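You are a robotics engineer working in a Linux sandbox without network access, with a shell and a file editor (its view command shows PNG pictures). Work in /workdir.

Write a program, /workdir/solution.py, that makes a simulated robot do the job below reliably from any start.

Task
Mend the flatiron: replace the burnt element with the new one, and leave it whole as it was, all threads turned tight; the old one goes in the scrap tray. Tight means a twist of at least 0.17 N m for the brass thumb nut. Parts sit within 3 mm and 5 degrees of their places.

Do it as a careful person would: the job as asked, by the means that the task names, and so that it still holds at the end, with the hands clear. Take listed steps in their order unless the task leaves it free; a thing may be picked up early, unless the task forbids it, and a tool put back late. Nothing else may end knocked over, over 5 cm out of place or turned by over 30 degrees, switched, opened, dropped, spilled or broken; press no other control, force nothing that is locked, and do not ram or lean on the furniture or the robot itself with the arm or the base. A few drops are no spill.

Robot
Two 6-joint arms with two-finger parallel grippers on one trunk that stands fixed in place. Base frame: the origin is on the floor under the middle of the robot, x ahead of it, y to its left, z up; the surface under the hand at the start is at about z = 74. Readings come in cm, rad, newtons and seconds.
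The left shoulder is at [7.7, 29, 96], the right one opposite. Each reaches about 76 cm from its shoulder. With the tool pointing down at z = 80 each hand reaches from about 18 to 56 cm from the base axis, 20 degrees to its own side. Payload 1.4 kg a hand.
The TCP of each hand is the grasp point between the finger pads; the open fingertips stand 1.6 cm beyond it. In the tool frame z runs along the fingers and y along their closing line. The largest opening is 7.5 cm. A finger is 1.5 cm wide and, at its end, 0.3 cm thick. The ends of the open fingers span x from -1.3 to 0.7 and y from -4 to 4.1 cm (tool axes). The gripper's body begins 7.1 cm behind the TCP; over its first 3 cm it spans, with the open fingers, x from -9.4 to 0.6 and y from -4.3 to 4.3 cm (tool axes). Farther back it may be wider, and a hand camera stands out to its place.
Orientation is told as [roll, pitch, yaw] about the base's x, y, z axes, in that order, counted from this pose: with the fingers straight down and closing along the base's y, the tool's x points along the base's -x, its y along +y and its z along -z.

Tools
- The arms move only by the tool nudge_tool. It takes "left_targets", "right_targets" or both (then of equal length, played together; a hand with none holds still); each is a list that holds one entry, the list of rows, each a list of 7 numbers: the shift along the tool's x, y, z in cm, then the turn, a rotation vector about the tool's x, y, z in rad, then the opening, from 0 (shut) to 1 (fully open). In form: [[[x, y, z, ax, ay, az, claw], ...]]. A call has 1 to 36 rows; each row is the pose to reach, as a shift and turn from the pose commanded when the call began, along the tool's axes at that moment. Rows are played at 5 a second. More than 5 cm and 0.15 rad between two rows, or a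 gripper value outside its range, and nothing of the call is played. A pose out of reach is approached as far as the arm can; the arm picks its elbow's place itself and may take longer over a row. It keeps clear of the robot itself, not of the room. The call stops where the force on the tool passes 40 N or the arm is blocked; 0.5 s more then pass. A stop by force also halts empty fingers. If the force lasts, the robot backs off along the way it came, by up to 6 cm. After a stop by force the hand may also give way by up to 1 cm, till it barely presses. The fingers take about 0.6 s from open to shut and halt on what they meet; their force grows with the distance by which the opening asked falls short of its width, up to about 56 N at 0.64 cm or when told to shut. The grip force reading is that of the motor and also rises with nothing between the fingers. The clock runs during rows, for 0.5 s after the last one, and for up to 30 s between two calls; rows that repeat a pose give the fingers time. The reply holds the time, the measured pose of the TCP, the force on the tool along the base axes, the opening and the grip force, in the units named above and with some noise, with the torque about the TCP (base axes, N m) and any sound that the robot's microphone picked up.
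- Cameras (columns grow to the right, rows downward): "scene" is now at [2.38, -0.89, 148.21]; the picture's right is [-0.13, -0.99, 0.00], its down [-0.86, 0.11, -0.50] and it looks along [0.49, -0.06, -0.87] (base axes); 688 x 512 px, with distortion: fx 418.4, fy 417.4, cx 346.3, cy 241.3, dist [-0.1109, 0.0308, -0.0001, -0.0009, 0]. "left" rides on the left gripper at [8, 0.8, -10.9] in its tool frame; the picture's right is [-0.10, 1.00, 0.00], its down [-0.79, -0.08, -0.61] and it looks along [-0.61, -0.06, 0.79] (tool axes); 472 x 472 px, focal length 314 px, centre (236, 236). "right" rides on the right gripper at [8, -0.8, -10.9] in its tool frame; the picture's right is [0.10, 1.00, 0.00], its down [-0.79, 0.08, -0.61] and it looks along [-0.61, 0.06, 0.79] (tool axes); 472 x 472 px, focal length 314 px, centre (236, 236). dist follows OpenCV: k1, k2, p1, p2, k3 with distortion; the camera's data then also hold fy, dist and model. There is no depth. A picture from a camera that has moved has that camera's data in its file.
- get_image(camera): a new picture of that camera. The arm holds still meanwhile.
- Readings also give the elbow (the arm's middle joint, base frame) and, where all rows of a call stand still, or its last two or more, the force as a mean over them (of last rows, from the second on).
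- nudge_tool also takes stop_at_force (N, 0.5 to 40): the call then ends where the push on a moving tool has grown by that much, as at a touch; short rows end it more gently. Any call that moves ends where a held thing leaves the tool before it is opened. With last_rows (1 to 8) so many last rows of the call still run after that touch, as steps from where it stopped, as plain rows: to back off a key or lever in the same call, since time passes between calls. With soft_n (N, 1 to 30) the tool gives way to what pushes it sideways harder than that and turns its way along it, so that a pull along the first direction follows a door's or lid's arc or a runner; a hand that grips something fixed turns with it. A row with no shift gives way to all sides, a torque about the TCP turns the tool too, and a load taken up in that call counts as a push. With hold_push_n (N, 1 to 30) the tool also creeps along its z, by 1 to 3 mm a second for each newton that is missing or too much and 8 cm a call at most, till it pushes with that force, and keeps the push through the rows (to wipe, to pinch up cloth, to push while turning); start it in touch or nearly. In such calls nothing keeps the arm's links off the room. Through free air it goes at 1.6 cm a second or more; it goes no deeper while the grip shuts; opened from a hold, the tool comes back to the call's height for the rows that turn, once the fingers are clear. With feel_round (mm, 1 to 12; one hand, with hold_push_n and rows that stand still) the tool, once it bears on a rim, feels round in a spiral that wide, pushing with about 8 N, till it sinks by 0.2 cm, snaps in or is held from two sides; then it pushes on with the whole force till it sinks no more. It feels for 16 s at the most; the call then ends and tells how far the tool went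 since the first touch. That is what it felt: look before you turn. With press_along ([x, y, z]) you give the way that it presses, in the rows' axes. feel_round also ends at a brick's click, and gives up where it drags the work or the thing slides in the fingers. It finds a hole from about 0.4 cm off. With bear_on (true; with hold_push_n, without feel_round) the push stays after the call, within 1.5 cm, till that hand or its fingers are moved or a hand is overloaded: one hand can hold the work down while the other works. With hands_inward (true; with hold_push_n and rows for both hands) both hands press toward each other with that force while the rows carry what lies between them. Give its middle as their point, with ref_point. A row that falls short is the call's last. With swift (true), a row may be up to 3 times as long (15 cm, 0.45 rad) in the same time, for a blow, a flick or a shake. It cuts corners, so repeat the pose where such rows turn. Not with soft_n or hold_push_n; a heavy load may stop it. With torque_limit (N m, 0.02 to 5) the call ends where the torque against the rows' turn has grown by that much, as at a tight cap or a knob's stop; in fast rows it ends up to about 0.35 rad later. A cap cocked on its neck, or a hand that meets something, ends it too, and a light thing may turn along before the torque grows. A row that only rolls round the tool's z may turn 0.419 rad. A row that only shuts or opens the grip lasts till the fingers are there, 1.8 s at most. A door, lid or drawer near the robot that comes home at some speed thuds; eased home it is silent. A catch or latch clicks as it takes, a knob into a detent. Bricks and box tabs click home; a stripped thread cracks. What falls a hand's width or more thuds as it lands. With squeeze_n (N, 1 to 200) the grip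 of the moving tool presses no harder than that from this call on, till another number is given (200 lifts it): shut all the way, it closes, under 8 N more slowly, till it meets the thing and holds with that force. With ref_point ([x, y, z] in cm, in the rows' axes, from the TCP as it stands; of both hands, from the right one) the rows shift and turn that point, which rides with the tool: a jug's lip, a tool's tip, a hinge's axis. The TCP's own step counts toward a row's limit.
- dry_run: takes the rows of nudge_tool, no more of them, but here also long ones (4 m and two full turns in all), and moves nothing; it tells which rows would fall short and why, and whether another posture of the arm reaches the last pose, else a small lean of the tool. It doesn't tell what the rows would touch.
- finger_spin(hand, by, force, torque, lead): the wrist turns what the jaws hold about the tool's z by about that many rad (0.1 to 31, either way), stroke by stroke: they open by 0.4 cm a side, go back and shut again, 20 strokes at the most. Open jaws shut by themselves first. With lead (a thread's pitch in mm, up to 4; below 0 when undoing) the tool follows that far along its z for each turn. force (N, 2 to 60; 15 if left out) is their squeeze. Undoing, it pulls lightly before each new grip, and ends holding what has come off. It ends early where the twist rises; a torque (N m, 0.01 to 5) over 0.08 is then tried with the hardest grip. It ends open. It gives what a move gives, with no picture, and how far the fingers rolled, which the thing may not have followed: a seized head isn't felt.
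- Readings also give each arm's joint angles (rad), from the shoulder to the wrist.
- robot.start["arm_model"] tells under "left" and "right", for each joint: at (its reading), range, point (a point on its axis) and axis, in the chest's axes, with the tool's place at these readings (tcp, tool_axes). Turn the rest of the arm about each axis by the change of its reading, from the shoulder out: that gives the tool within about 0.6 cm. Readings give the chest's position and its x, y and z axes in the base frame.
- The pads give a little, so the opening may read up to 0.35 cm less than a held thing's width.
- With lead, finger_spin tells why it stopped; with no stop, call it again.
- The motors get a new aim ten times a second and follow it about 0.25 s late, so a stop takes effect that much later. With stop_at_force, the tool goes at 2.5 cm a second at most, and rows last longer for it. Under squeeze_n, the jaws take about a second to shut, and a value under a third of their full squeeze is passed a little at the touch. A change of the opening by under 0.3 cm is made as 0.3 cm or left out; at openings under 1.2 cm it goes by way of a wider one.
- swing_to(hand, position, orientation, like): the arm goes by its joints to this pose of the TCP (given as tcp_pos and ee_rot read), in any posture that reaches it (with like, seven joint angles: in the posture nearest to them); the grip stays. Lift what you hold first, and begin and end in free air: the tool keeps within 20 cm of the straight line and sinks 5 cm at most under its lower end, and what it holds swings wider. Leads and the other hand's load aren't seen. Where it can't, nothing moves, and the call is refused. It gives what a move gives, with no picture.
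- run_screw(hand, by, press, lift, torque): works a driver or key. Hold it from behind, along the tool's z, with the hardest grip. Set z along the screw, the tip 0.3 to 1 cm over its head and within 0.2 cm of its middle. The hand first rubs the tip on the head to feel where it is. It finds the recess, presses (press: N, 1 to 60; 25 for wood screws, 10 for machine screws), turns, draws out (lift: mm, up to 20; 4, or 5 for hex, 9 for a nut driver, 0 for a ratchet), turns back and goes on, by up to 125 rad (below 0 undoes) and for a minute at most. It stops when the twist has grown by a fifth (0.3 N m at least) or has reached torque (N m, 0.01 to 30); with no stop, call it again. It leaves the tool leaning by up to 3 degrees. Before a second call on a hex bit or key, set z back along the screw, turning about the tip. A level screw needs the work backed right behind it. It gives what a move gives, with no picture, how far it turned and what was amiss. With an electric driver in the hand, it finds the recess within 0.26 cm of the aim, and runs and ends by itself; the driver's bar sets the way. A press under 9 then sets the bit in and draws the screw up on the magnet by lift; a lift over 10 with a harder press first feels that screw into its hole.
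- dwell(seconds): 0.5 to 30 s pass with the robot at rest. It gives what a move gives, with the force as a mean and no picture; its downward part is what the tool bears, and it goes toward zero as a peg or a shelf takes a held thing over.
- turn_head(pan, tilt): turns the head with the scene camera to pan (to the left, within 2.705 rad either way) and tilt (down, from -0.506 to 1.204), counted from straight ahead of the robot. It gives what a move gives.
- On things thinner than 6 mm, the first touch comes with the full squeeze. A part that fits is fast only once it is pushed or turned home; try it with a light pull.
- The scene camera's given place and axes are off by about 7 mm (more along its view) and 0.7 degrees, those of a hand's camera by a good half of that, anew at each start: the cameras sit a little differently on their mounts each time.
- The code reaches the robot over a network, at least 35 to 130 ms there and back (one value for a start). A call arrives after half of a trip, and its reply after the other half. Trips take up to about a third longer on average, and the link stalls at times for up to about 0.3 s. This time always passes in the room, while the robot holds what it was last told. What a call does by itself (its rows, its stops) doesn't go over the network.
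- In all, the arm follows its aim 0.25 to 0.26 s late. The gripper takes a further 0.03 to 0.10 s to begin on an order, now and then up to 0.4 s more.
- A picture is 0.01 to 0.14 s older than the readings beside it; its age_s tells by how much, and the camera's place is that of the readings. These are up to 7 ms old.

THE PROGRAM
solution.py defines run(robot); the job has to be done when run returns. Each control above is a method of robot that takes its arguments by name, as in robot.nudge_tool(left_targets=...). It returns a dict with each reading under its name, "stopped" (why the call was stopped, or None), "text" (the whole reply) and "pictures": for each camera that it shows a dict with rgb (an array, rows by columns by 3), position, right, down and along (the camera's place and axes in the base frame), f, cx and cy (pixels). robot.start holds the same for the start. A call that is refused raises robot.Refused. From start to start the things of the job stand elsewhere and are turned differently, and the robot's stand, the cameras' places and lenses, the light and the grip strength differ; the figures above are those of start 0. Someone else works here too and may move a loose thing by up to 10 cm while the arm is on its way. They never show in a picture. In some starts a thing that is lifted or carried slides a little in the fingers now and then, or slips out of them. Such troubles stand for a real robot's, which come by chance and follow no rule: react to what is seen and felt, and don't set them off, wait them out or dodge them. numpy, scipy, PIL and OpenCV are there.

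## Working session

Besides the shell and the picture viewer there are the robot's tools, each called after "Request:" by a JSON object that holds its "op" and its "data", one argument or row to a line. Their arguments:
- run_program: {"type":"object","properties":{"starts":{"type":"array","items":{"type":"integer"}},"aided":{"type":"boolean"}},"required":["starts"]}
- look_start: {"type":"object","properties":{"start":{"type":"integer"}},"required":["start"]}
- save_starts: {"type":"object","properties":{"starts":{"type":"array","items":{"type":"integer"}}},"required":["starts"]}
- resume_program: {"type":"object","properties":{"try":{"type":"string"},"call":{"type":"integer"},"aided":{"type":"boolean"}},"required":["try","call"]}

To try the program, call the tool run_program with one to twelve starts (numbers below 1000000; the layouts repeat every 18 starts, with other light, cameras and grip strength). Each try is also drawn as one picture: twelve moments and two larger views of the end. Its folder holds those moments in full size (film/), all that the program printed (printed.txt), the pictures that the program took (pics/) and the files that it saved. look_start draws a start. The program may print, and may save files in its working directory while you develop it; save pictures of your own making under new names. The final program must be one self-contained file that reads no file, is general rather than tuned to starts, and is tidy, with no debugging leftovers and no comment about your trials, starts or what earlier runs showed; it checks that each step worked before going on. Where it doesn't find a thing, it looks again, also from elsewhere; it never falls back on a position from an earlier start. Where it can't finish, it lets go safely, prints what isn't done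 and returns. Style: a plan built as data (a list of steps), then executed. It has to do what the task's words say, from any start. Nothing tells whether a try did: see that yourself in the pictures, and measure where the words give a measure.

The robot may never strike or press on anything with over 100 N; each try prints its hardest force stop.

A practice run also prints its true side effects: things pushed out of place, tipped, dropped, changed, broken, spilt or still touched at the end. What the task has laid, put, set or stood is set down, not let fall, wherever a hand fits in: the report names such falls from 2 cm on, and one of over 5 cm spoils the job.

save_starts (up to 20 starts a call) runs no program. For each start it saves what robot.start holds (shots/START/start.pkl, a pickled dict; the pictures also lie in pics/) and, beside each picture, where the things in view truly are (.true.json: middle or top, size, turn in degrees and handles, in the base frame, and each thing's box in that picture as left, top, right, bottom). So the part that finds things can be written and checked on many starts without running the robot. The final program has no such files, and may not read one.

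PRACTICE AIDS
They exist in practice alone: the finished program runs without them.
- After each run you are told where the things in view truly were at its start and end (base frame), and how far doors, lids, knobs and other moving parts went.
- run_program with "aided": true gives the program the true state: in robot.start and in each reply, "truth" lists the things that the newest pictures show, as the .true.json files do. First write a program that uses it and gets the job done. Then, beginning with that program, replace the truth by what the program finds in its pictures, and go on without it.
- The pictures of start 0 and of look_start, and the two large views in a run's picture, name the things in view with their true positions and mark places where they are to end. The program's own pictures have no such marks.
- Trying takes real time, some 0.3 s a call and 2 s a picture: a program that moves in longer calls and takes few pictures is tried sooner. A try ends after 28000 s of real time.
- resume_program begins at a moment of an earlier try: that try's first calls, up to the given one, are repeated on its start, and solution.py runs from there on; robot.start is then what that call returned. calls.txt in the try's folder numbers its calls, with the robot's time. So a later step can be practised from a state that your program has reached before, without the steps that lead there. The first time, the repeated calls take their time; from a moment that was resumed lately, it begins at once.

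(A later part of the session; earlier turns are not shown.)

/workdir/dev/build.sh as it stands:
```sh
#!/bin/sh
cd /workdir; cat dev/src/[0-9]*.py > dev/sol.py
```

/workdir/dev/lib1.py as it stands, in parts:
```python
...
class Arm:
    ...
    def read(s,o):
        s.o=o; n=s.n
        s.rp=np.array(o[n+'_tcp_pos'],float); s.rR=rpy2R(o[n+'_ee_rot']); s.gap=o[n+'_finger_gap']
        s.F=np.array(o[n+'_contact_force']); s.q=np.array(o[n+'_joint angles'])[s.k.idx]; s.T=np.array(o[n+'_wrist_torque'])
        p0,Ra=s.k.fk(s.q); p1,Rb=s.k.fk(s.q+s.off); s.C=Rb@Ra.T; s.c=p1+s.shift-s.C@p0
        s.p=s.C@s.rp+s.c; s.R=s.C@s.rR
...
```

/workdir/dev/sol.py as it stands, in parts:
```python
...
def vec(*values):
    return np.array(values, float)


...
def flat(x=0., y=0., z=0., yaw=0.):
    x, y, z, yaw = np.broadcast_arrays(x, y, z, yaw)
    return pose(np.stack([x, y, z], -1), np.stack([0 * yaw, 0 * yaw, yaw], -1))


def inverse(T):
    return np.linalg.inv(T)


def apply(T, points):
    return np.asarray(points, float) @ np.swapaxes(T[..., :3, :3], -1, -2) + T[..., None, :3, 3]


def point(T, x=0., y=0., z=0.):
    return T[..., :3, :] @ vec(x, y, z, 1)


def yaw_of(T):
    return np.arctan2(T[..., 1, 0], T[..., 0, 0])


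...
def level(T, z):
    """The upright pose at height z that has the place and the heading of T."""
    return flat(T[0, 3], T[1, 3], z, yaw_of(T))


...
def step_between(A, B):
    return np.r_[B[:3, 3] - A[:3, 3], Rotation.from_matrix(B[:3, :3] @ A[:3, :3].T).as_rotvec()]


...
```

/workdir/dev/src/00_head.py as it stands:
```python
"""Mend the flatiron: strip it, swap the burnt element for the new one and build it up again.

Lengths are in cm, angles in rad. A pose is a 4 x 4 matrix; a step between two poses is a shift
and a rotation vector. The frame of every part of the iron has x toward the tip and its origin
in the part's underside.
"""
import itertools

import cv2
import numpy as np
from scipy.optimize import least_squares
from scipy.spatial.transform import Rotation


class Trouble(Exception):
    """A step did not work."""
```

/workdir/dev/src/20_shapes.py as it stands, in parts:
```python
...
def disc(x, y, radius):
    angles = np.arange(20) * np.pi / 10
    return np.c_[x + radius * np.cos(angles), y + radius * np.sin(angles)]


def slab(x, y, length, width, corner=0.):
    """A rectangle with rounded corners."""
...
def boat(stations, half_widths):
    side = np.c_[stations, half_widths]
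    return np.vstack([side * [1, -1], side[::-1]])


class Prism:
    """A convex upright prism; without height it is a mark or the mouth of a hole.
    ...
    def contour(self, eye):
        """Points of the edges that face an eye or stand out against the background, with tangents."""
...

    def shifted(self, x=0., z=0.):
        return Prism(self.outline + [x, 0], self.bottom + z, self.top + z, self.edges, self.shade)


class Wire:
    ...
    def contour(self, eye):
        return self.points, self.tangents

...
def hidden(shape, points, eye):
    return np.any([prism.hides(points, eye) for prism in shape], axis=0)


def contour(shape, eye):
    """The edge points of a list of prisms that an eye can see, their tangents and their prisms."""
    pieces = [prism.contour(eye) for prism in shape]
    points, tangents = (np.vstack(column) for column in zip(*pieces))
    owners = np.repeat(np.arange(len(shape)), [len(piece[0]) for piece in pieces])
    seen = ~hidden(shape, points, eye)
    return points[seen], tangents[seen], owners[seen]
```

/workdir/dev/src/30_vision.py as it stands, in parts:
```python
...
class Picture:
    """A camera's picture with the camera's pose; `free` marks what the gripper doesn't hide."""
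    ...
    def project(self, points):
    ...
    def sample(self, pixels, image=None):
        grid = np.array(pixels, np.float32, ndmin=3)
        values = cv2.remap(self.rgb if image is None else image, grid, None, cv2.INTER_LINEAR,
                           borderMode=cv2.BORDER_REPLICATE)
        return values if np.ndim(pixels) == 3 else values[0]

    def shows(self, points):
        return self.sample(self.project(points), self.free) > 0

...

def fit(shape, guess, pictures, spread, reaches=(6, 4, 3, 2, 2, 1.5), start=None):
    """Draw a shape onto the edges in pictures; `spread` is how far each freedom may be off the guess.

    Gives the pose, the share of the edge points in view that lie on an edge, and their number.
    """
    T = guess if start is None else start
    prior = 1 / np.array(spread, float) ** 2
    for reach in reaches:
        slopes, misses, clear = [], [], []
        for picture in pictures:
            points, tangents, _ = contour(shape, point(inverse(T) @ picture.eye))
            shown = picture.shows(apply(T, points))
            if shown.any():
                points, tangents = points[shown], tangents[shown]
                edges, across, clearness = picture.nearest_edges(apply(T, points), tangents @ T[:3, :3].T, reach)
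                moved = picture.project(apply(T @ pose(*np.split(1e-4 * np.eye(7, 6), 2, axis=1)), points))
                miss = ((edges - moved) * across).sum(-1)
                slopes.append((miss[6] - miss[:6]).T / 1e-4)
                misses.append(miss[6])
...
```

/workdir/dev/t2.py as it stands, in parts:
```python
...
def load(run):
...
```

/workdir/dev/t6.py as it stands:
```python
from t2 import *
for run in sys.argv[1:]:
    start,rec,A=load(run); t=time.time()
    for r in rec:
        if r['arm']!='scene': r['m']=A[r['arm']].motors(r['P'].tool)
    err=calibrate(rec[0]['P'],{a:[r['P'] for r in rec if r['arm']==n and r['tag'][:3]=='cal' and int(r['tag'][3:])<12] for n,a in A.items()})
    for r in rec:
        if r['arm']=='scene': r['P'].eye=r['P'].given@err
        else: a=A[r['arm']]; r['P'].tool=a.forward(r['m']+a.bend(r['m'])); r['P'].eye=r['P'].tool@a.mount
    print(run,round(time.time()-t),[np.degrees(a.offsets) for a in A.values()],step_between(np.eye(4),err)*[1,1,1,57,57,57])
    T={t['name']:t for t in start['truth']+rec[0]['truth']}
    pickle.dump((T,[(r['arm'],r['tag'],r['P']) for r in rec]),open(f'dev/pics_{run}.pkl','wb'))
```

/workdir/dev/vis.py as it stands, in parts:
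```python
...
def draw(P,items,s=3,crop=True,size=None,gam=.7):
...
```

View /workdir/view/m1.png

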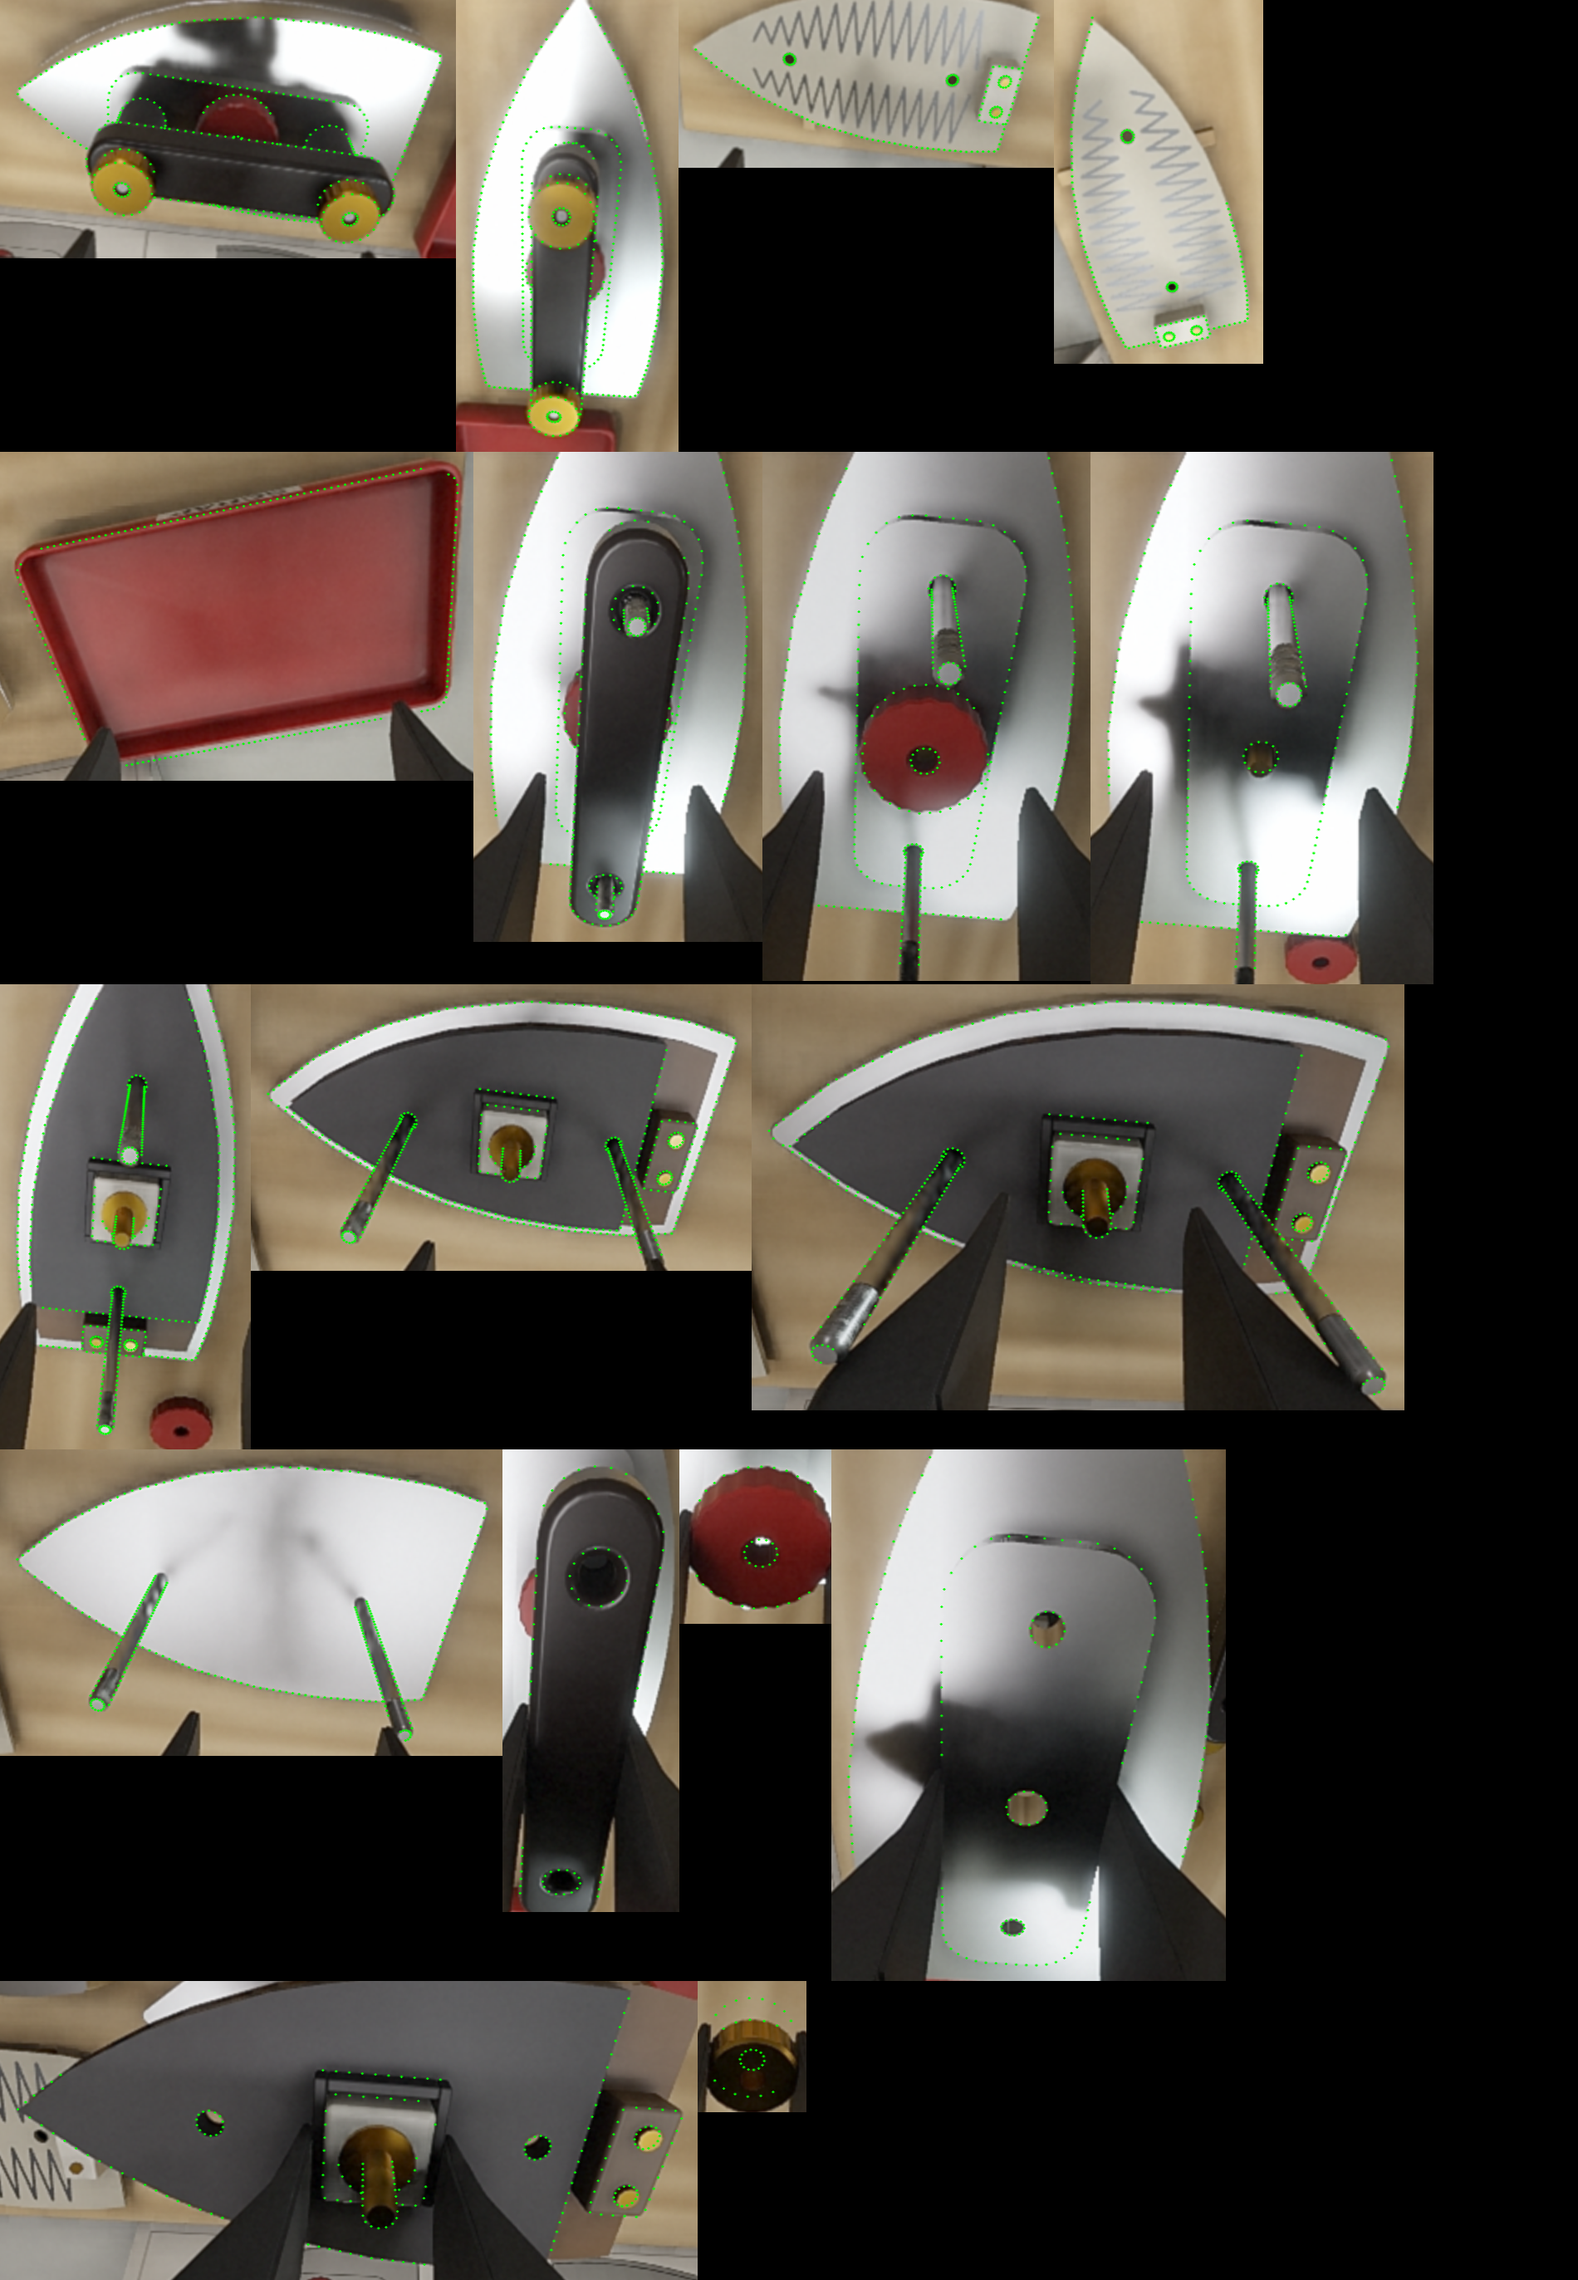

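```bash
cd /workdir; cat > dev/src/25_parts.py <<'E'


# ------------------------------------------------------------------------------------- parts

FRONT_STUD, REAR_STUD, SHAFT, BLOCK = 3.7, -5.7, -1.0, -8.2
STUDS, STUD_TOP, SHAFT_TOP = (FRONT_STUD, REAR_STUD), 12.0, 6.2


def stud_holes(z, radius=0.38):
    return [Prism(disc(x, 0, radius), z, z) for x in STUDS]


def element_shape(shade, edges="far foot"):
    sheet = boat((-9.48, -7.59, -4.48, -1.21, 2.01, 4.96, 7.42, 9.13), (4.17, 4.46, 4.56, 4.36, 3.73, 2.66, 1.29, 0.02))
    return [Prism(sheet, 0, 0.3, edges, shade), Prism(slab(BLOCK, 0, 1.67, 3.3, 0.2), 0.3, 1.75, "far near"),
            *(Prism(disc(BLOCK, y, 0.33), 1.75, 1.95, "far near") for y in (-0.9, 0.9)), *stud_holes(0.3, 0.35)]


SOLE = boat((-10.21, -7.7, -4.39, -1.18, 2.06, 4.99, 7.75, 10.2), (4.81, 5.23, 5.32, 5.11, 4.48, 3.45, 1.95, 0.06))
PLATE = boat((-7.0, -4.48, -1.2, 1.98, 4.95, 7.45, 8.96), (4.39, 4.49, 4.28, 3.68, 2.57, 1.18, 0.02))
COVER = boat((-10.23, -9.99, -7.59, -4.45, -1.2, 2.09, 4.99, 7.76, 10.14),
             (4.6, 4.87, 5.24, 5.33, 5.13, 4.49, 3.45, 1.99, 0.15))
NUT = [Prism(disc(0, 0, 1.21), 0.5, 1.6, "far near foot", "brass"), Prism(disc(0, 0, 0.32), 1.6, 1.6),
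       Prism(disc(0, 0, 0.8), 0, 0.5, "")]
SHAPES = {
    "board": [Prism(slab(0, 0, 82, 32), -0.9, 0, "far near", "wood")],
    "leaflet": [Prism(slab(0, 26.5 + 0.72 * z, 42, 21), 0, z + 3, "") for z in range(0, 27, 3)],
    "tray": [Prism(slab(0, 0, 21.5, 12.5, 0.75), 0, 2.8, "far foot", "red")],
    "sticks": [Prism(slab(-2.3, 0, 12, 10), 0, 0.8, "")],
    "soleplate": [Prism(SOLE, 0, 0.8, "far near", "grey"),
                  *(Prism(disc(x, 0, 0.29), 0.8, 11.9, "sides") for x in STUDS),
                  *(Prism(disc(x, 0, 0.2), 11.9, STUD_TOP, "far near") for x in STUDS)],
    "burnt element": element_shape("dull"),
    "new element": element_shape("grey"),
    "plate": [Prism(PLATE, 0, 0.8, "far foot", "grey"), Prism(slab(SHAFT, 0, 3.55, 3.55), 0.8, 1.6, "foot"),
              Prism(slab(SHAFT, 0, 2.8, 2.8), 1.6, 2.2, ""), Prism(disc(SHAFT, 0, 1.0), 2.2, 2.5, "", "brass"),
              Prism(disc(SHAFT, 0, 0.38), 2.5, 5.1, ""), *stud_holes(0.8)],
    "cover": [Prism(COVER, 0, 3.41, "far near", "grey"), Prism(slab(-1.07, 0, 12.96, 4.6, 1.5), 3.41, 4.6, "far near"),
              *stud_holes(4.6), Prism(disc(SHAFT, 0, 0.55), 4.6, 4.6)],
    "knob": [Prism(disc(0, 0, 1.98), 0, 1.3, "far foot", "red"), Prism(disc(0, 0, 0.46), 1.3, 1.3)],
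    "handle": [Prism(slab(-1.25, 0, 13.48, 2.56, 1.27), 3.38, 4.94, "far foot", "dark"),
               *(Prism(disc(x, 0, 1.13), 0, 3.38, "foot sides") for x in STUDS), *stud_holes(5.2, 0.59)],
    "front nut": NUT,
    "rear nut": NUT,
}
SEATS = {"burnt element": flat(z=0.8), "new element": flat(z=0.8), "plate": flat(z=1.1), "cover": flat(z=0.8),
         "knob": flat(SHAFT, z=5.4), "handle": flat(z=5.4),
         "front nut": flat(FRONT_STUD, z=10.6), "rear nut": flat(REAR_STUD, z=10.6)}
E
python3 - <<'E'
p='/workdir/dev/src/20_shapes.py'; s=open(p).read()
s=s.replace('''    def shifted(self, x=0., z=0.):
        return Prism(self.outline + [x, 0], self.bottom + z, self.top + z, self.edges, self.shade)
''','''    def moved(self, T):
        outline = self.outline @ T[:2, :2].T + T[:2, 3]
        return Prism(outline, self.bottom + T[2, 3], self.top + T[2, 3], self.edges, self.shade)

    def face(self):
        """Points spread over the top."""
        middle, rim = self.rim.mean(0), self.rim[::len(self.rim) // 10]
        spots = np.vstack([middle + share * (rim - middle) for share in (0.5, 0.8)])
        return np.c_[spots, np.full(len(spots), self.top)]
''')
open(p,'w').write(s)
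p='/workdir/dev/src/30_vision.py'; s=open(p).read()
s=s.replace('''def fit(shape''','''def shade_map(rgb, shade, usual):
    """How well colours suit a shade, from 0 to 1; `usual` is the picture's middle brightness."""
    bright = rgb.max(-1) / usual
    vivid = (rgb.max(-1) - rgb.min(-1)) / (rgb.max(-1) + 8)
    red = (0.6 - (rgb[..., 1] + 5) / (rgb[..., 0] + 5)) / 0.1
    terms = {"red": [red], "brass": [(vivid - 0.55) / 0.12, 1.5 - red], "grey": [(0.36 - vivid) / 0.1],
             "dark": [(0.6 - bright) / 0.2], "dull": [(0.9 - bright) / 0.2, 1 - red],
             "wood": [(vivid - 0.25) / 0.1, 1 - red, (bright - 0.6) / 0.3]}[shade]
    return np.clip(np.min(terms, axis=0), 0, 1)


def plan_view(picture, middle, half, cell):
    """A level plane as seen from above: its colours, and its edges as complex numbers at twice their angle."""
    x, y = np.meshgrid(*[np.arange(-half, half + 1) * cell] * 2)
    points = middle + np.stack([x, y, 0 * x], -1)
    pixels_per_cell = picture.focal[0] * cell / np.linalg.norm(middle - picture.eye[:3, 3])
    rgb = picture.sample(picture.project(points), cv2.GaussianBlur(picture.rgb, (0, 0), 0.45 * pixels_per_cell))
    free = cv2.erode(picture.shows(points).astype(np.uint8), np.ones((3, 3), np.uint8))
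    slope = (cv2.Sobel(rgb, -1, 1, 0) + 1j * cv2.Sobel(rgb, -1, 0, 1)) / 4
    edges = (slope ** 2).sum(-1) / (rgb.mean(-1) + 40) ** 2
    return rgb, (free * edges / (np.abs(edges) + 0.02)).astype(np.complex64), free


def search(shape, guess, picture, radius, turn):
    """The likeliest poses of a shape within a radius and a turn of a guess, with scores up to 1."""
    size = max(np.linalg.norm(prism.outline, axis=1).max() for prism in shape)
    cell = max(size / 45, 0.08, np.linalg.norm(guess[:3, 3] - picture.eye[:3, 3]) / picture.focal[0])
    shifts, margin = int(radius / cell) + 1, int(size / cell) + 2
    view = functools.cache(lambda z: plan_view(picture, guess[:3, 3] + [0, 0, z], shifts + margin, cell))
    usual = np.median(picture.rgb.max(-1)[picture.free > 0])
    shades = functools.cache(lambda z, shade: shade_map(view(z)[0], shade, usual) * view(z)[2])

    def window(image, spot):
        column, row = np.round(spot[:2] / cell).astype(int) + margin
        return image[row:row + 2 * shifts + 1, column:column + 2 * shifts + 1]

    found = []
    for yaw in yaw_of(guess) + np.linspace(-turn, turn, 2 * int(np.ceil(turn * size / cell / 1.5)) + 1):
        eye, turned = point(inverse(flat(*guess[:3, 3], yaw)) @ picture.eye), flat(yaw=yaw)
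        points, tangents = contour(shape, eye)
        chosen = np.flatnonzero(tangents[:, 2] == 0)[::1 + len(points) // 130]
        outline = [(window(view(spot[2])[1], spot) * -complex(x, -y) ** 2).real
                   for spot, (x, y, _) in zip(apply(turned, points[chosen]), apply(turned, tangents[chosen]))]
        faces = [window(shades(prism.top, prism.shade), spot) for prism in shape if prism.shade
                 for spot in apply(turned, prism.face()[~hidden(shape, prism.face(), eye)])]
        score = 0.7 * sum(outline) / len(outline) + 0.3 * sum(faces) / max(len(faces), 1)
        for _ in range(3):
            row, column = np.unravel_index(score.argmax(), score.shape)
            place = guess[:3, 3] + cell * vec(column - shifts, row - shifts, 0)
            found.append((score[row, column], flat(*place, yaw)))
            score[max(row - 4, 0):row + 5, max(column - 4, 0):column + 5] = -1
    best = []
    for score, T in sorted(found, key=lambda entry: -entry[0]):
        if all(np.linalg.norm(step_between(T, other) * np.repeat([1, size], 3)) > 4 * cell for _, other in best):
            best.append((score, T))
        if len(best) == 3:
            break
    return best


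def fit(shape''')
s=s.replace("points, tangents, _ = contour(","points, tangents = contour(")
open(p,'w').write(s)
p='/workdir/dev/src/20_shapes.py'; s=open(p).read()
s=s[:s.index('def contour(shape, eye)')]+'''def contour(shape, eye):
    """The edge points of a list of prisms that an eye can see, and their tangents."""
    points, tangents = (np.vstack(column) for column in zip(*(prism.contour(eye) for prism in shape)))
    seen = ~hidden(shape, points, eye)
    return points[seen], tangents[seen]
'''
open(p,'w').write(s)
E
sed -i 's/^import itertools/import functools\nimport itertools/' dev/src/00_head.py; sh dev/build.sh
cat > dev/t7.py <<'E'
from vis import *
import glob,json
IRON=SHAPES['soleplate']+[p.moved(SEATS[n]) for n in('cover','knob','handle','front nut','rear nut') for p in SHAPES[n]]
def png(f):
    d=json.load(open(f[:-3]+'json')); d['rgb']=cv2.imread(f)[...,::-1]; d['dist']=np.array(d['dist']); return Picture(d)
if __name__=='__main__':
  ims=[]
  for s in(18,19,21,23,24,25,26,29,31,32,33,35):
    P=png(sorted(glob.glob(f'runs/016_start{s}/pics/*scene.png'))[1]); t=time.time(); out=[]; items=[]
    G=flat(42,-10,74.9,-np.pi/2)
    for n,S,z,r,turn in(('board',SHAPES['board'],74.9,30,np.pi/2),('iron',IRON,74.9,42,np.pi),('tray',SHAPES['tray'],74.9,45,np.pi/2),('el',SHAPES['new element'],75.7,45,np.pi)):
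        c=search(S,level(G,z),P,r,turn); T,q,k=fit(S,c[0][1],[P],[1,1,.05,.002,.002,.1])
        if n=='board': G=T
        out.append('%s %.1f %.1f %.0f s%.2f/%.2f q%.2f'%(n,*T[:2,3],np.degrees(yaw_of(T)),c[0][0],c[1][0],q)); items.append((S,T))
    print(s,' | '.join(out),round(time.time()-t,1)); ims.append(draw(P,items,1.3))
  sheet(ims,'view/m1.png')
E
python3 dev/t7.py
```

```text
18 board 35.7 -8.6 -90 s0.70/0.55 q0.64 | iron 41.5 -4.9 -91 s0.71/0.58 q0.85 | tray 44.2 20.2 -91 s0.93/0.83 q0.64 | el 44.8 -39.0 -91 s0.64/0.55 q0.95 14.4
19 board 39.5 -17.2 -87 s0.58/0.48 q0.73 | iron 35.7 -12.8 -50 s0.49/0.38 q0.79 | tray 47.0 12.3 -88 s0.94/0.81 q0.59 | el 52.0 -47.3 -87 s0.59/0.53 q0.87 14.8
21 board 44.0 -7.2 -87 s0.69/0.61 q0.71 | iron 40.9 -1.2 -87 s0.50/0.40 q0.86 | tray 51.6 22.1 -88 s0.90/0.76 q0.80 | el 55.4 -36.4 -88 s0.61/0.52 q0.93 12.3
23 board 49.4 -17.8 -93 s0.65/0.53 q0.76 | iron 43.3 -12.4 -94 s0.57/0.51 q0.88 | tray 60.5 10.7 -93 s0.90/0.77 q0.97 | el 58.3 -49.7 -93 s0.65/0.52 q0.96 15.4
24 board 43.3 -19.2 -88 s0.57/0.54 q0.70 | iron 41.6 -14.3 -45 s0.52/0.40 q0.85 | tray 50.3 10.5 -87 s0.92/0.80 q0.80 | el 54.6 -49.1 -87 s0.62/0.52 q0.95 14.6
25 board 49.0 -16.3 -90 s0.67/0.55 q0.75 | iron 50.0 -12.1 -85 s0.68/0.57 q0.91 | tray 58.4 13.0 -90 s0.91/0.80 q1.00 | el 59.7 -47.4 -90 s0.67/0.52 q0.98 15.6
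26 board 40.5 -2.0 -93 s0.63/0.50 q0.69 | iron 47.1 2.4 -97 s0.65/0.60 q0.91 | tray 50.9 26.6 -93 s0.94/0.82 q0.53 | el 49.1 -33.2 -93 s0.65/0.55 q0.96 15.6
29 board 35.4 -17.1 -85 s0.70/0.62 q0.56 | iron 35.2 -11.2 -71 s0.54/0.48 q0.80 | tray 40.3 12.9 -84 s0.94/0.80 q0.86 | el 47.7 -45.8 -84 s0.69/0.53 q0.97 15.4
31 board 37.5 -13.9 -91 s0.68/0.57 q0.81 | iron 38.2 -8.6 -104 s0.66/0.56 q0.88 | tray 47.1 15.0 -91 s0.89/0.81 q0.80 | el 46.8 -44.7 -91 s0.63/0.57 q0.97 13.3
32 board 44.4 -9.6 -139 s0.55/0.49 q0.52 | iron 44.0 -3.5 -140 s0.58/0.51 q0.89 | tray 72.4 2.4 -138 s0.90/0.80 q0.98 | el 27.8 -38.2 -139 s0.74/0.54 q0.93 15.2
33 board 42.0 -6.6 -95 s0.69/0.55 q0.56 | iron 45.4 -2.0 -102 s0.68/0.57 q0.90 | tray 52.7 21.3 -95 s0.93/0.83 q0.96 | el 48.9 -37.4 -95 s0.58/0.52 q0.95 12.1
35 board 49.9 -16.7 -92 s0.55/0.43 q0.66 | iron 46.3 -12.0 -82 s0.49/0.42 q0.87 | tray 60.1 12.2 -92 s0.91/0.80 q1.00 | el 59.2 -47.9 -91 s0.55/0.52 q0.87 13.4
```

```bash
cd /workdir; sed -n 1,22p dev/e8.py | cut -c1-220; cat dev/e9.py | cut -c1-220; grep -h -i "left the\|stopped" runs/01[0-5]_start0/printed.txt | cut -c1-400 | head -4; cut -c1-170 runs/014_start0/printed.txt | tail -22
```

```text
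def run(robot):
    global IC,IR
    L=Arm(robot,'left'); A=Arm(robot,'right'); IC=V(37.9,-17.45,0); IR=np.radians(-91.2)
    def take(name,x,z,claw,lift,park,drop,sq,R,dy=0,Rp=None):
        p=iron(x,dy,z); Rp=R if Rp is None else Rp
        A.go(iron(x,dy,89.5),R,claw=claw); A.pic(name+'_high'); A.at(p+[0,0,3],R,step=1); A.pic(name+'_above'); A.at(p,R,'at',step=.5); A.pic(name+'_at')
        o=A.go(claw=0,squeeze_n=sq,tag='grip'); truth(o,name,'sole'); A.pic(name+'_grip')
        for d in (.5,.5,.5,1,1): o=A.go(A.cp+[0,0,d],step=.5,tag='lift'); truth(o,name,'sole')
        for k in range(3): o=A.go(A.cp+[0,0,(lift-3.5)/3],step=1,tag='lift'); truth(o,name,'sole')
        truth(A.pic(name+'_up'),name,'sole')
        o=A.go(park+[0,0,A.cp[2]],Rp,step=2,tag='carry')
        A.at(park+[0,0,z-drop+1],Rp,step=2); truth(A.pic(name+'_low'),name)
        o=A.go(A.cp-[0,0,1.8],step=.3,tag='set'); truth(o,name)
        A.go(claw=claw); o=A.go(A.cp+[0,0,3]); truth(A.pic(name+'_set'),name); A.go(park+[0,0,89.5])
    def views(tag):
        for yaw,pitch,d in [(1.57,0,22),(.8,-.3,24),(0,0,22),(0,-.9,22),(-1.4,0,22)]:
            p,Rr=lookpose('right',iron(-1,0,79),d,yaw,pitch); p[2]=max(p[2],89.5)
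            A.go(p,Rr,hold=1); o=A.pic(tag)
        A.go(iron(-1,0,90),down())
    A.go(iron(-1,0,90),down())
    take('pressure',-1,78.65,.68,13.3,V(44.5,1,0),1.1,45,down(IR+np.pi/2,.17),.2,down(IR+np.pi/2+1.2,.17)) if False else None
    take('pressure',-1,78.65,.68,13.3,V(24,-58,0),2.0,45,down(IR+np.pi/2,.17),.2)
def run(robot):
    global IC,IR
    L=Arm(robot,'left'); A=Arm(robot,'right'); IC=V(37.9,-17.45,0); IR=np.radians(-91.2)
    N=('pressure','burnt','thermo')
    A.claw=0; R=down(IR+np.pi/2,.17)
    A.go(V(27,8,A.cp[2]),R,step=2,tag='carry')
    A.go(V(27,8,79),R,step=2,tag='low'); truth(A.pic('low'),*N)
    for k in range(6):
        o=A.go(A.cp-[0,0,.5],tag='set'); truth(o,*N)
        if A.F[2]>1.5: break
    p=A.p.copy(); print('set at',p)
    A.go(claw=.68,tag='open'); o=A.go(A.cp+[0,0,5]); truth(A.pic('set'),*N)
    IC=p*[1,1,0]-Rz(IR)@V(-1,0,0)
    A.at(iron(-5,0,p[2]+2),R,'over',claw=.35); A.pic('over')
    A.at(iron(-5,0,p[2]-.05),R,'in',step=.5); truth(A.pic('in'),*N)
    for c in (.45,.5,.55,.6,.65,.7,.75,.8):
        o=A.go(claw=c,tag=f'spread {c}',squeeze_n=200); truth(o,*N)
    truth(A.pic('spread'),*N)
    A.go(claw=.35); A.go(A.cp+[0,0,8]); truth(A.pic('after'),*N)
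None r t 530.0 262 p [ 38.9  -16.08  87.66] err [ 1.63 -0.14 -2.96] [-0.1 -0.4 -0.2] F [-1.4  0.4 -3.7] T [-0.01 -0.01 -0.08] gap 3.58 gf 45.1 ['the right tool went since the first touch: [0.77, 0.01, -2.12]', 'stopped in row 3 (right hand): it sank and bears again, or is held from two sides; the commanded pose is now the measured one']
 felt t 530.0 at [ 0.7   0.42 -2.39] rot [0.1 0.9 0.4] F [-1.4  0.4 -3.7] sole [38.2, -16.8, 80.9] -91.0 0 part [84.7, 86.8] 1 ['the right tool went since the first touch: [0.77, 0.01, -2.12]', 'stopped in row 3 (right hand): it sank and bears again, or is held from two sides; the commanded pose is now the measured one']
None r t 348.8 88 p [ 37.82 -11.92  87.2 ] err [-0.18 -0.   -0.04] [  0.3  -0.3 141.9] F [ 0.1  0.4 -0.2] T [0.06 0.09 0.02] gap 2.4 gf 6.7 ['stopped in row 3 (right hand): the held thing left the tool; the commanded pose is now the measured one']
stroke 3 t 348.8 p [ 37.82 -11.92  87.2 ] e [0. 0. 0.] rot [0. 0. 0.] yaw 65.7 F [ 0.1  0.4 -0.2] T [0.06 0.09 0.02] g 2.4 6.7 nut [37.5, -12.1, 86.7] 171.0 0 sole [([38.5, -17.6, 80.9], -79.0)] ['stopped in row 3 (right hand): the held thing left the tool; the commanded pose is now the measured one']
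 down t 321.6 p [ 38.13 -11.95  87.75] e [ 0.13 -0.03  0.35] rot [ 0.  -0.2 -0.1] yaw 112.8 F [-0.3  0.   2.2] T [-0.01  0.09  0.01] g 2.39 16.7 nut [37.9, -11.6, 86.9] 1
stroke 0 t 325.8 p [ 38.11 -11.72  87.73] e [0.11 0.2  0.33] rot [0.5 0.1 0.4] yaw -75.7 F [-1.6 -0.7  1.7] T [-0.02 -0.05  0.02] g 2.39 12.2 nut [37.9, -11.6, 86.8] -179
stroke 1 t 334.1 p [ 38.08 -11.79  87.15] e [ 0.08  0.13 -0.2 ] rot [0.1 0.3 0.8] yaw -75.3 F [ 0.   1.4 -0.8] T [ 0.03 -0.08  0.05] g 2.4 10.1 nut [37.9, -11.6, 86.8] 1.
stroke 2 t 342.4 p [ 38.03 -11.72  87.18] e [ 0.03  0.2  -0.12] rot [0.3 0.  0.5] yaw -75.6 F [-0.1  1.1  0.4] T [-0.11  0.1   0.02] g 2.4 9.6 nut [37.9, -11.6, 86.7] -17
None r t 348.8 88 p [ 37.82 -11.92  87.2 ] err [-0.18 -0.   -0.04] [  0.3  -0.3 141.9] F [ 0.1  0.4 -0.2] T [0.06 0.09 0.02] gap 2.4 gf 6.7 ['stopped in row 3 (right hand
stroke 3 t 348.8 p [ 37.82 -11.92  87.2 ] e [0. 0. 0.] rot [0. 0. 0.] yaw 65.7 F [ 0.1  0.4 -0.2] T [0.06 0.09 0.02] g 2.4 6.7 nut [37.5, -12.1, 86.7] 171.0 0 sole [([38.
Traceback (most recent call last):
  File "solution.py", line 126, in run
    A.path([(p,down(y1+(y0-y1)*j/n)) for j in range(1,n+1)],swift=True)
    ~~~~~~^^^^^^^^^^^^^^^^^^^^^^^^^^^^^^^^^^^^^^^^^^^^^^^^^^^^^^^^^^^^^
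  File "solution.py", line 73, in path
    o=s.r.nudge_tool(**{s.n+'_targets':[rows]},**kw)
Refused: row 1 steps farther than a row can; nothing moved
```

```bash
cd /workdir; cat dev/e13.py | cut -c1-200; grep -v "^None" runs/015_start0/printed.txt | sed -E 's/ +/ /g; s/rot \[[^]]*\]//; s/ t [0-9.]+//' | cut -c1-215 | head -32; grep -h "stroke" runs/014_start0/printed.txt | sed -E 's/.*nut/nut/' | cut -c1-90
```

```text
def rep(A,o,tag):
    t=o['truth']; n=min([k for k in t if 'nut' in k['name']],key=lambda k:np.linalg.norm(A.p-k['centre'])); s=[k for k in t if 'sole' in k['name']]
    print(tag,'t',o['clock'],'p',A.p,'e',A.p-A.cp,'rot',np.degrees(rv(A.R@A.cR.T)).round(1),'yaw',round(np.degrees(o['right_ee_rot'][2]),1),'F',A.F,'T',A.T,'g',A.gap,o['right_gripper_force'],'nut',n['
def run(robot):
    A=Arm(robot,'right'); p=V(38.02,-11.85,87.8); y0,y1=2.0,-1.3; n=10
    for k in range(13):
        A.go(claw=.45)
        A.path([(p,down(y1+(y0-y1)*j/n)) for j in range(1,n+1)],swift=True)
        A.go(claw=0,squeeze_n=9)
        o=A.path([(p,down(y0+(y1-y0)*j/n)) for j in range(1,n+1)],swift=True); rep(A,o,f'stroke {k}')
        if o['stopped']: break
    A.go(claw=.45)
    A.pic('seated'); A.go(p,down(1.5)); rep(A,A.go(claw=0,squeeze_n=200),'grip')
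    A.go(A.cp-[0,0,1.5])
    for k in range(24):
        rep(A,A.go(R=down(1.5-.03*(k+1)),hold=2),f'tight {k}')
    A.go(A.cp+[0,0,1.5]);A.go(claw=.5); A.go(A.cp+[0,0,5]); A.pic('end')
stroke 0 p [ 38.03 -11.69 87.23] e [ 0.01 0.16 -0.57]  yaw -75.9 F [-0.5 1.9 -0.1] T [-0.05 0.01 -0.01] g 2.4 9.7 nut [37.9, -11.6, 86.8] 0.0 0 sole [([37.7, -17.2, 80.9], -92.0)] 
stroke 1 p [ 37.93 -11.53 87.27] e [-0.09 0.32 -0.53]  yaw -75.9 F [0.5 2.5 0.6] T [-0.01 -0.04 0. ] g 2.4 9.7 nut [37.8, -11.6, 86.7] -180.0 0 sole [([37.7, -17.2, 80.9], -91.0)] 
stroke 2 p [ 37.91 -11.5 87.16] e [-0.11 0.35 -0.64]  yaw -75.8 F [-1. 2.3 -2. ] T [-0.03 0.05 0.07] g 2.4 9.9 nut [37.8, -11.6, 86.7] 0.0 0 sole [([37.7, -17.2, 80.9], -91.0)] 
stroke 3 p [ 37.91 -11.64 87.28] e [-0.11 0.21 -0.52]  yaw -75.8 F [-0.3 1.5 -0.4] T [ 0. -0.07 0.05] g 2.4 10.0 nut [37.8, -11.6, 86.6] -180.0 0 sole [([37.7, -17.2, 80.9], -91.0)] 
stroke 4 p [ 37.88 -11.57 87.26] e [-0.14 0.28 -0.54]  yaw -75.6 F [-0.2 1.8 0.3] T [-0.02 -0.05 0.03] g 2.4 9.6 nut [37.7, -11.6, 86.6] 0.0 0 sole [([37.6, -17.2, 80.9], -91.0)] 
stroke 5 p [ 37.84 -11.6 87.2 ] e [-0.18 0.25 -0.6 ]  yaw -75.6 F [0.7 1. 0.5] T [-0.02 -0.01 0.04] g 2.4 9.4 nut [37.7, -11.6, 86.5] -180.0 0 sole [([37.6, -17.2, 80.9], -91.0)] 
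stroke 6 p [ 37.83 -11.57 87.22] e [-0.19 0.28 -0.58]  yaw -75.8 F [ 0.9 1.8 -0.1] T [-0.11 0.05 0.04] g 2.4 11.4 nut [37.7, -11.6, 86.5] 0.0 0 sole [([37.6, -17.2, 80.9], -91.0)] 
stroke 7 p [ 37.75 -11.4 87.22] e [-0.27 0.45 -0.58]  yaw -75.8 F [-0.4 2.7 0.1] T [-0.02 -0.01 0.06] g 2.4 9.5 nut [37.7, -11.6, 86.4] -180.0 0 sole [([37.6, -17.2, 80.9], -91.0)] 
stroke 8 p [ 37.75 -11.41 87.2 ] e [-0.27 0.44 -0.6 ]  yaw -75.7 F [-0.2 1.5 -0.2] T [0.05 0.03 0.04] g 2.41 9.9 nut [37.7, -11.6, 86.4] 0.0 0 sole [([37.6, -17.2, 80.9], -91.0)] 
stroke 9 p [ 37.73 -11.41 87.25] e [-0.29 0.44 -0.55]  yaw -75.8 F [ 1.9 2.7 -0.9] T [-0.07 0.09 0.05] g 2.4 9.3 nut [37.7, -11.6, 86.3] 180.0 0 sole [([37.6, -17.2, 80.9], -91.0)] 
stroke 10 p [ 37.7 -11.38 87.23] e [-0.32 0.47 -0.57]  yaw -75.1 F [0.8 2.2 0.9] T [-0.02 -0.01 0.19] g 2.46 11.8 nut [37.6, -11.6, 86.3] 10.0 0 sole [([37.6, -17.2, 80.9], -91.0)] 
stroke 11 p [ 37.88 -11.9 87.29] e [-0.14 -0.05 -0.51]  yaw -75.8 F [-0.7 -0.2 1.9] T [-0.02 0.02 0.08] g 2.41 6.3 nut [37.6, -11.6, 86.3] -2.0 0 sole [([37.6, -17.2, 80.9], -91.0)] 
stroke 12 p [ 37.82 -11.88 87.27] e [-0.2 -0.03 -0.53]  yaw -76.1 F [-0.3 0. -0.2] T [ 0.02 -0.01 0.06] g 2.41 7.0 nut [37.6, -11.6, 86.3] -2.0 0 sole [([37.5, -17.2, 80.9], -91.0)] 
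grip p [ 37.67 -12.18 87.25] e [-0.35 -0.33 -0.55]  yaw 83.2 F [ 0.4 -0.5 -0.6] T [ 0.01 0.1 -0.03] g 2.38 56.0 nut [37.7, -11.6, 86.3] -2.0 0 sole [([37.6, -17.2, 80.9], -91.0)] 
tight 0 p [ 37.71 -12.22 87.16] e [-0.31 -0.37 0.86]  yaw 82.9 F [1.3 0.9 6.4] T [0.03 0.36 0.1 ] g 2.38 56.3 nut [37.7, -11.6, 86.3] -2.0 0 sole [([37.6, -17.2, 80.9], -91.0)] 
tight 1 p [ 37.7 -12.21 87.16] e [-0.32 -0.36 0.86]  yaw 81.8 F [ 0.9 -0.3 7.8] T [0.06 0.31 0.17] g 2.38 56.2 nut [37.7, -11.6, 86.3] -3.0 0 sole [([37.6, -17.2, 80.9], -91.0)] 
tight 2 p [ 37.73 -12.26 87.15] e [-0.29 -0.41 0.85]  yaw 80.5 F [-0.3 -0.3 6.1] T [0.04 0.27 0.2 ] g 2.38 56.2 nut [37.7, -11.6, 86.3] -3.0 0 sole [([37.6, -17.2, 80.9], -91.0)] 
tight 3 p [ 37.7 -12.26 87.15] e [-0.32 -0.41 0.85]  yaw 78.4 F [ 0.3 -0.4 5.9] T [0. 0.26 0.13] g 2.38 55.7 nut [37.7, -11.6, 86.3] -3.0 0 sole [([37.6, -17.2, 80.9], -91.0)] 
tight 4 p [ 37.68 -12.26 87.13] e [-0.34 -0.41 0.83]  yaw 76.4 F [-0.3 -0.9 5.4] T [-0.03 0.16 0.12] g 2.35 56.4 nut [37.7, -11.6, 86.3] -3.0 0 sole [([37.6, -17.2, 80.9], -91.0)] 
tight 5 p [ 37.67 -12.3 87.15] e [-0.35 -0.45 0.85]  yaw 74.6 F [ 0.1 -1. 5.8] T [0. 0.28 0.11] g 2.34 55.6 nut [37.7, -11.6, 86.3] -3.0 0 sole [([37.6, -17.2, 80.9], -91.0)] 
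tight 6 p [ 37.64 -12.29 87.14] e [-0.38 -0.44 0.84]  yaw 73.4 F [ 0. -0.8 5.4] T [0.12 0.3 0.18] g 2.33 55.8 nut [37.7, -11.6, 86.3] -3.0 0 sole [([37.6, -17.2, 80.9], -91.0)] 
tight 7 p [ 37.64 -12.31 87.14] e [-0.38 -0.46 0.84]  yaw 72.0 F [ 0.3 -0.4 8.5] T [0.02 0.3 0.22] g 2.33 55.7 nut [37.7, -11.6, 86.3] -3.0 0 sole [([37.6, -17.2, 80.9], -91.0)] 
tight 8 p [ 37.63 -12.33 87.14] e [-0.39 -0.48 0.84]  yaw 70.8 F [ 0.5 -0.7 6. ] T [0.02 0.28 0.21] g 2.33 55.4 nut [37.7, -11.6, 86.3] -4.0 0 sole [([37.6, -17.2, 80.9], -91.0)] 
tight 9 p [ 37.62 -12.34 87.17] e [-0.4 -0.49 0.87]  yaw 69.3 F [ 0.1 -0.5 6.8] T [0.08 0.28 0.26] g 2.33 56.0 nut [37.7, -11.6, 86.3] -5.0 0 sole [([37.6, -17.2, 80.9], -91.0)] 
tight 10 p [ 37.61 -12.33 87.17] e [-0.41 -0.48 0.87]  yaw 67.4 F [ 0.9 -1.2 6.3] T [0.2 0.46 0.32] g 2.33 56.4 nut [37.7, -11.6, 86.3] -6.0 0 sole [([37.6, -17.2, 80.9], -91.0)] 
tight 11 p [ 37.59 -12.33 87.16] e [-0.43 -0.48 0.86]  yaw 66.1 F [ 0.6 -0.8 6.8] T [0.09 0.25 0.31] g 2.33 55.9 nut [37.7, -11.6, 86.3] -7.0 0 sole [([37.6, -17.2, 80.9], -91.0)] 
tight 12 p [ 37.58 -12.32 87.16] e [-0.44 -0.47 0.86]  yaw 64.3 F [ 0.7 -0.2 8.2] T [0.2 0.31 0.29] g 2.33 55.8 nut [37.7, -11.6, 86.3] -9.0 0 sole [([37.6, -17.2, 80.9], -91.0)] 
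tight 13 p [ 37.56 -12.32 87.17] e [-0.46 -0.47 0.87]  yaw 62.6 F [ 0.7 -1.3 5.4] T [0.07 0.24 0.35] g 2.33 56.3 nut [37.7, -11.6, 86.3] -10.0 0 sole [([37.6, -17.2, 80.9], -91.0)] 
tight 14 p [ 37.56 -12.31 87.16] e [-0.46 -0.46 0.86]  yaw 61.0 F [0.5 0. 7.7] T [0.09 0.28 0.3 ] g 2.33 56.1 nut [37.7, -11.6, 86.3] -12.0 0 sole [([37.6, -17.2, 80.9], -91.0)] 
tight 15 p [ 37.52 -12.3 87.15] e [-0.5 -0.45 0.85]  yaw 59.5 F [ 0. -0.1 5.7] T [0.1 0.29 0.31] g 2.33 56.2 nut [37.7, -11.6, 86.3] -13.0 0 sole [([37.5, -17.2, 80.9], -91.0)] 
tight 16 p [ 37.52 -12.3 87.15] e [-0.5 -0.45 0.85]  yaw 57.7 F [0.3 0.1 5.6] T [0.08 0.27 0.37] g 2.33 56.0 nut [37.7, -11.6, 86.3] -15.0 0 sole [([37.5, -17.2, 80.9], -91.0)] 
tight 17 p [ 37.51 -12.29 87.15] e [-0.51 -0.44 0.85]  yaw 56.4 F [-0.4 -0.2 6.2] T [0.05 0.21 0.42] g 2.33 56.3 nut [37.7, -11.6, 86.3] -16.0 0 sole [([37.5, -17.2, 80.9], -91.0)] 
nut [37.9, -11.6, 86.8] -179.0 0 sole [([37.7, -17.2, 80.9], -92.0)] 
nut [37.9, -11.6, 86.8] 1.0 0 sole [([37.7, -17.2, 80.9], -92.0)] 
nut [37.9, -11.6, 86.7] -179.0 0 sole [([37.7, -17.2, 80.9], -92.0)] 
nut [37.5, -12.1, 86.7] 171.0 0 sole [([38.5, -17.6, 80.9], -79.0)] ['stopped in row 3 (ri
```

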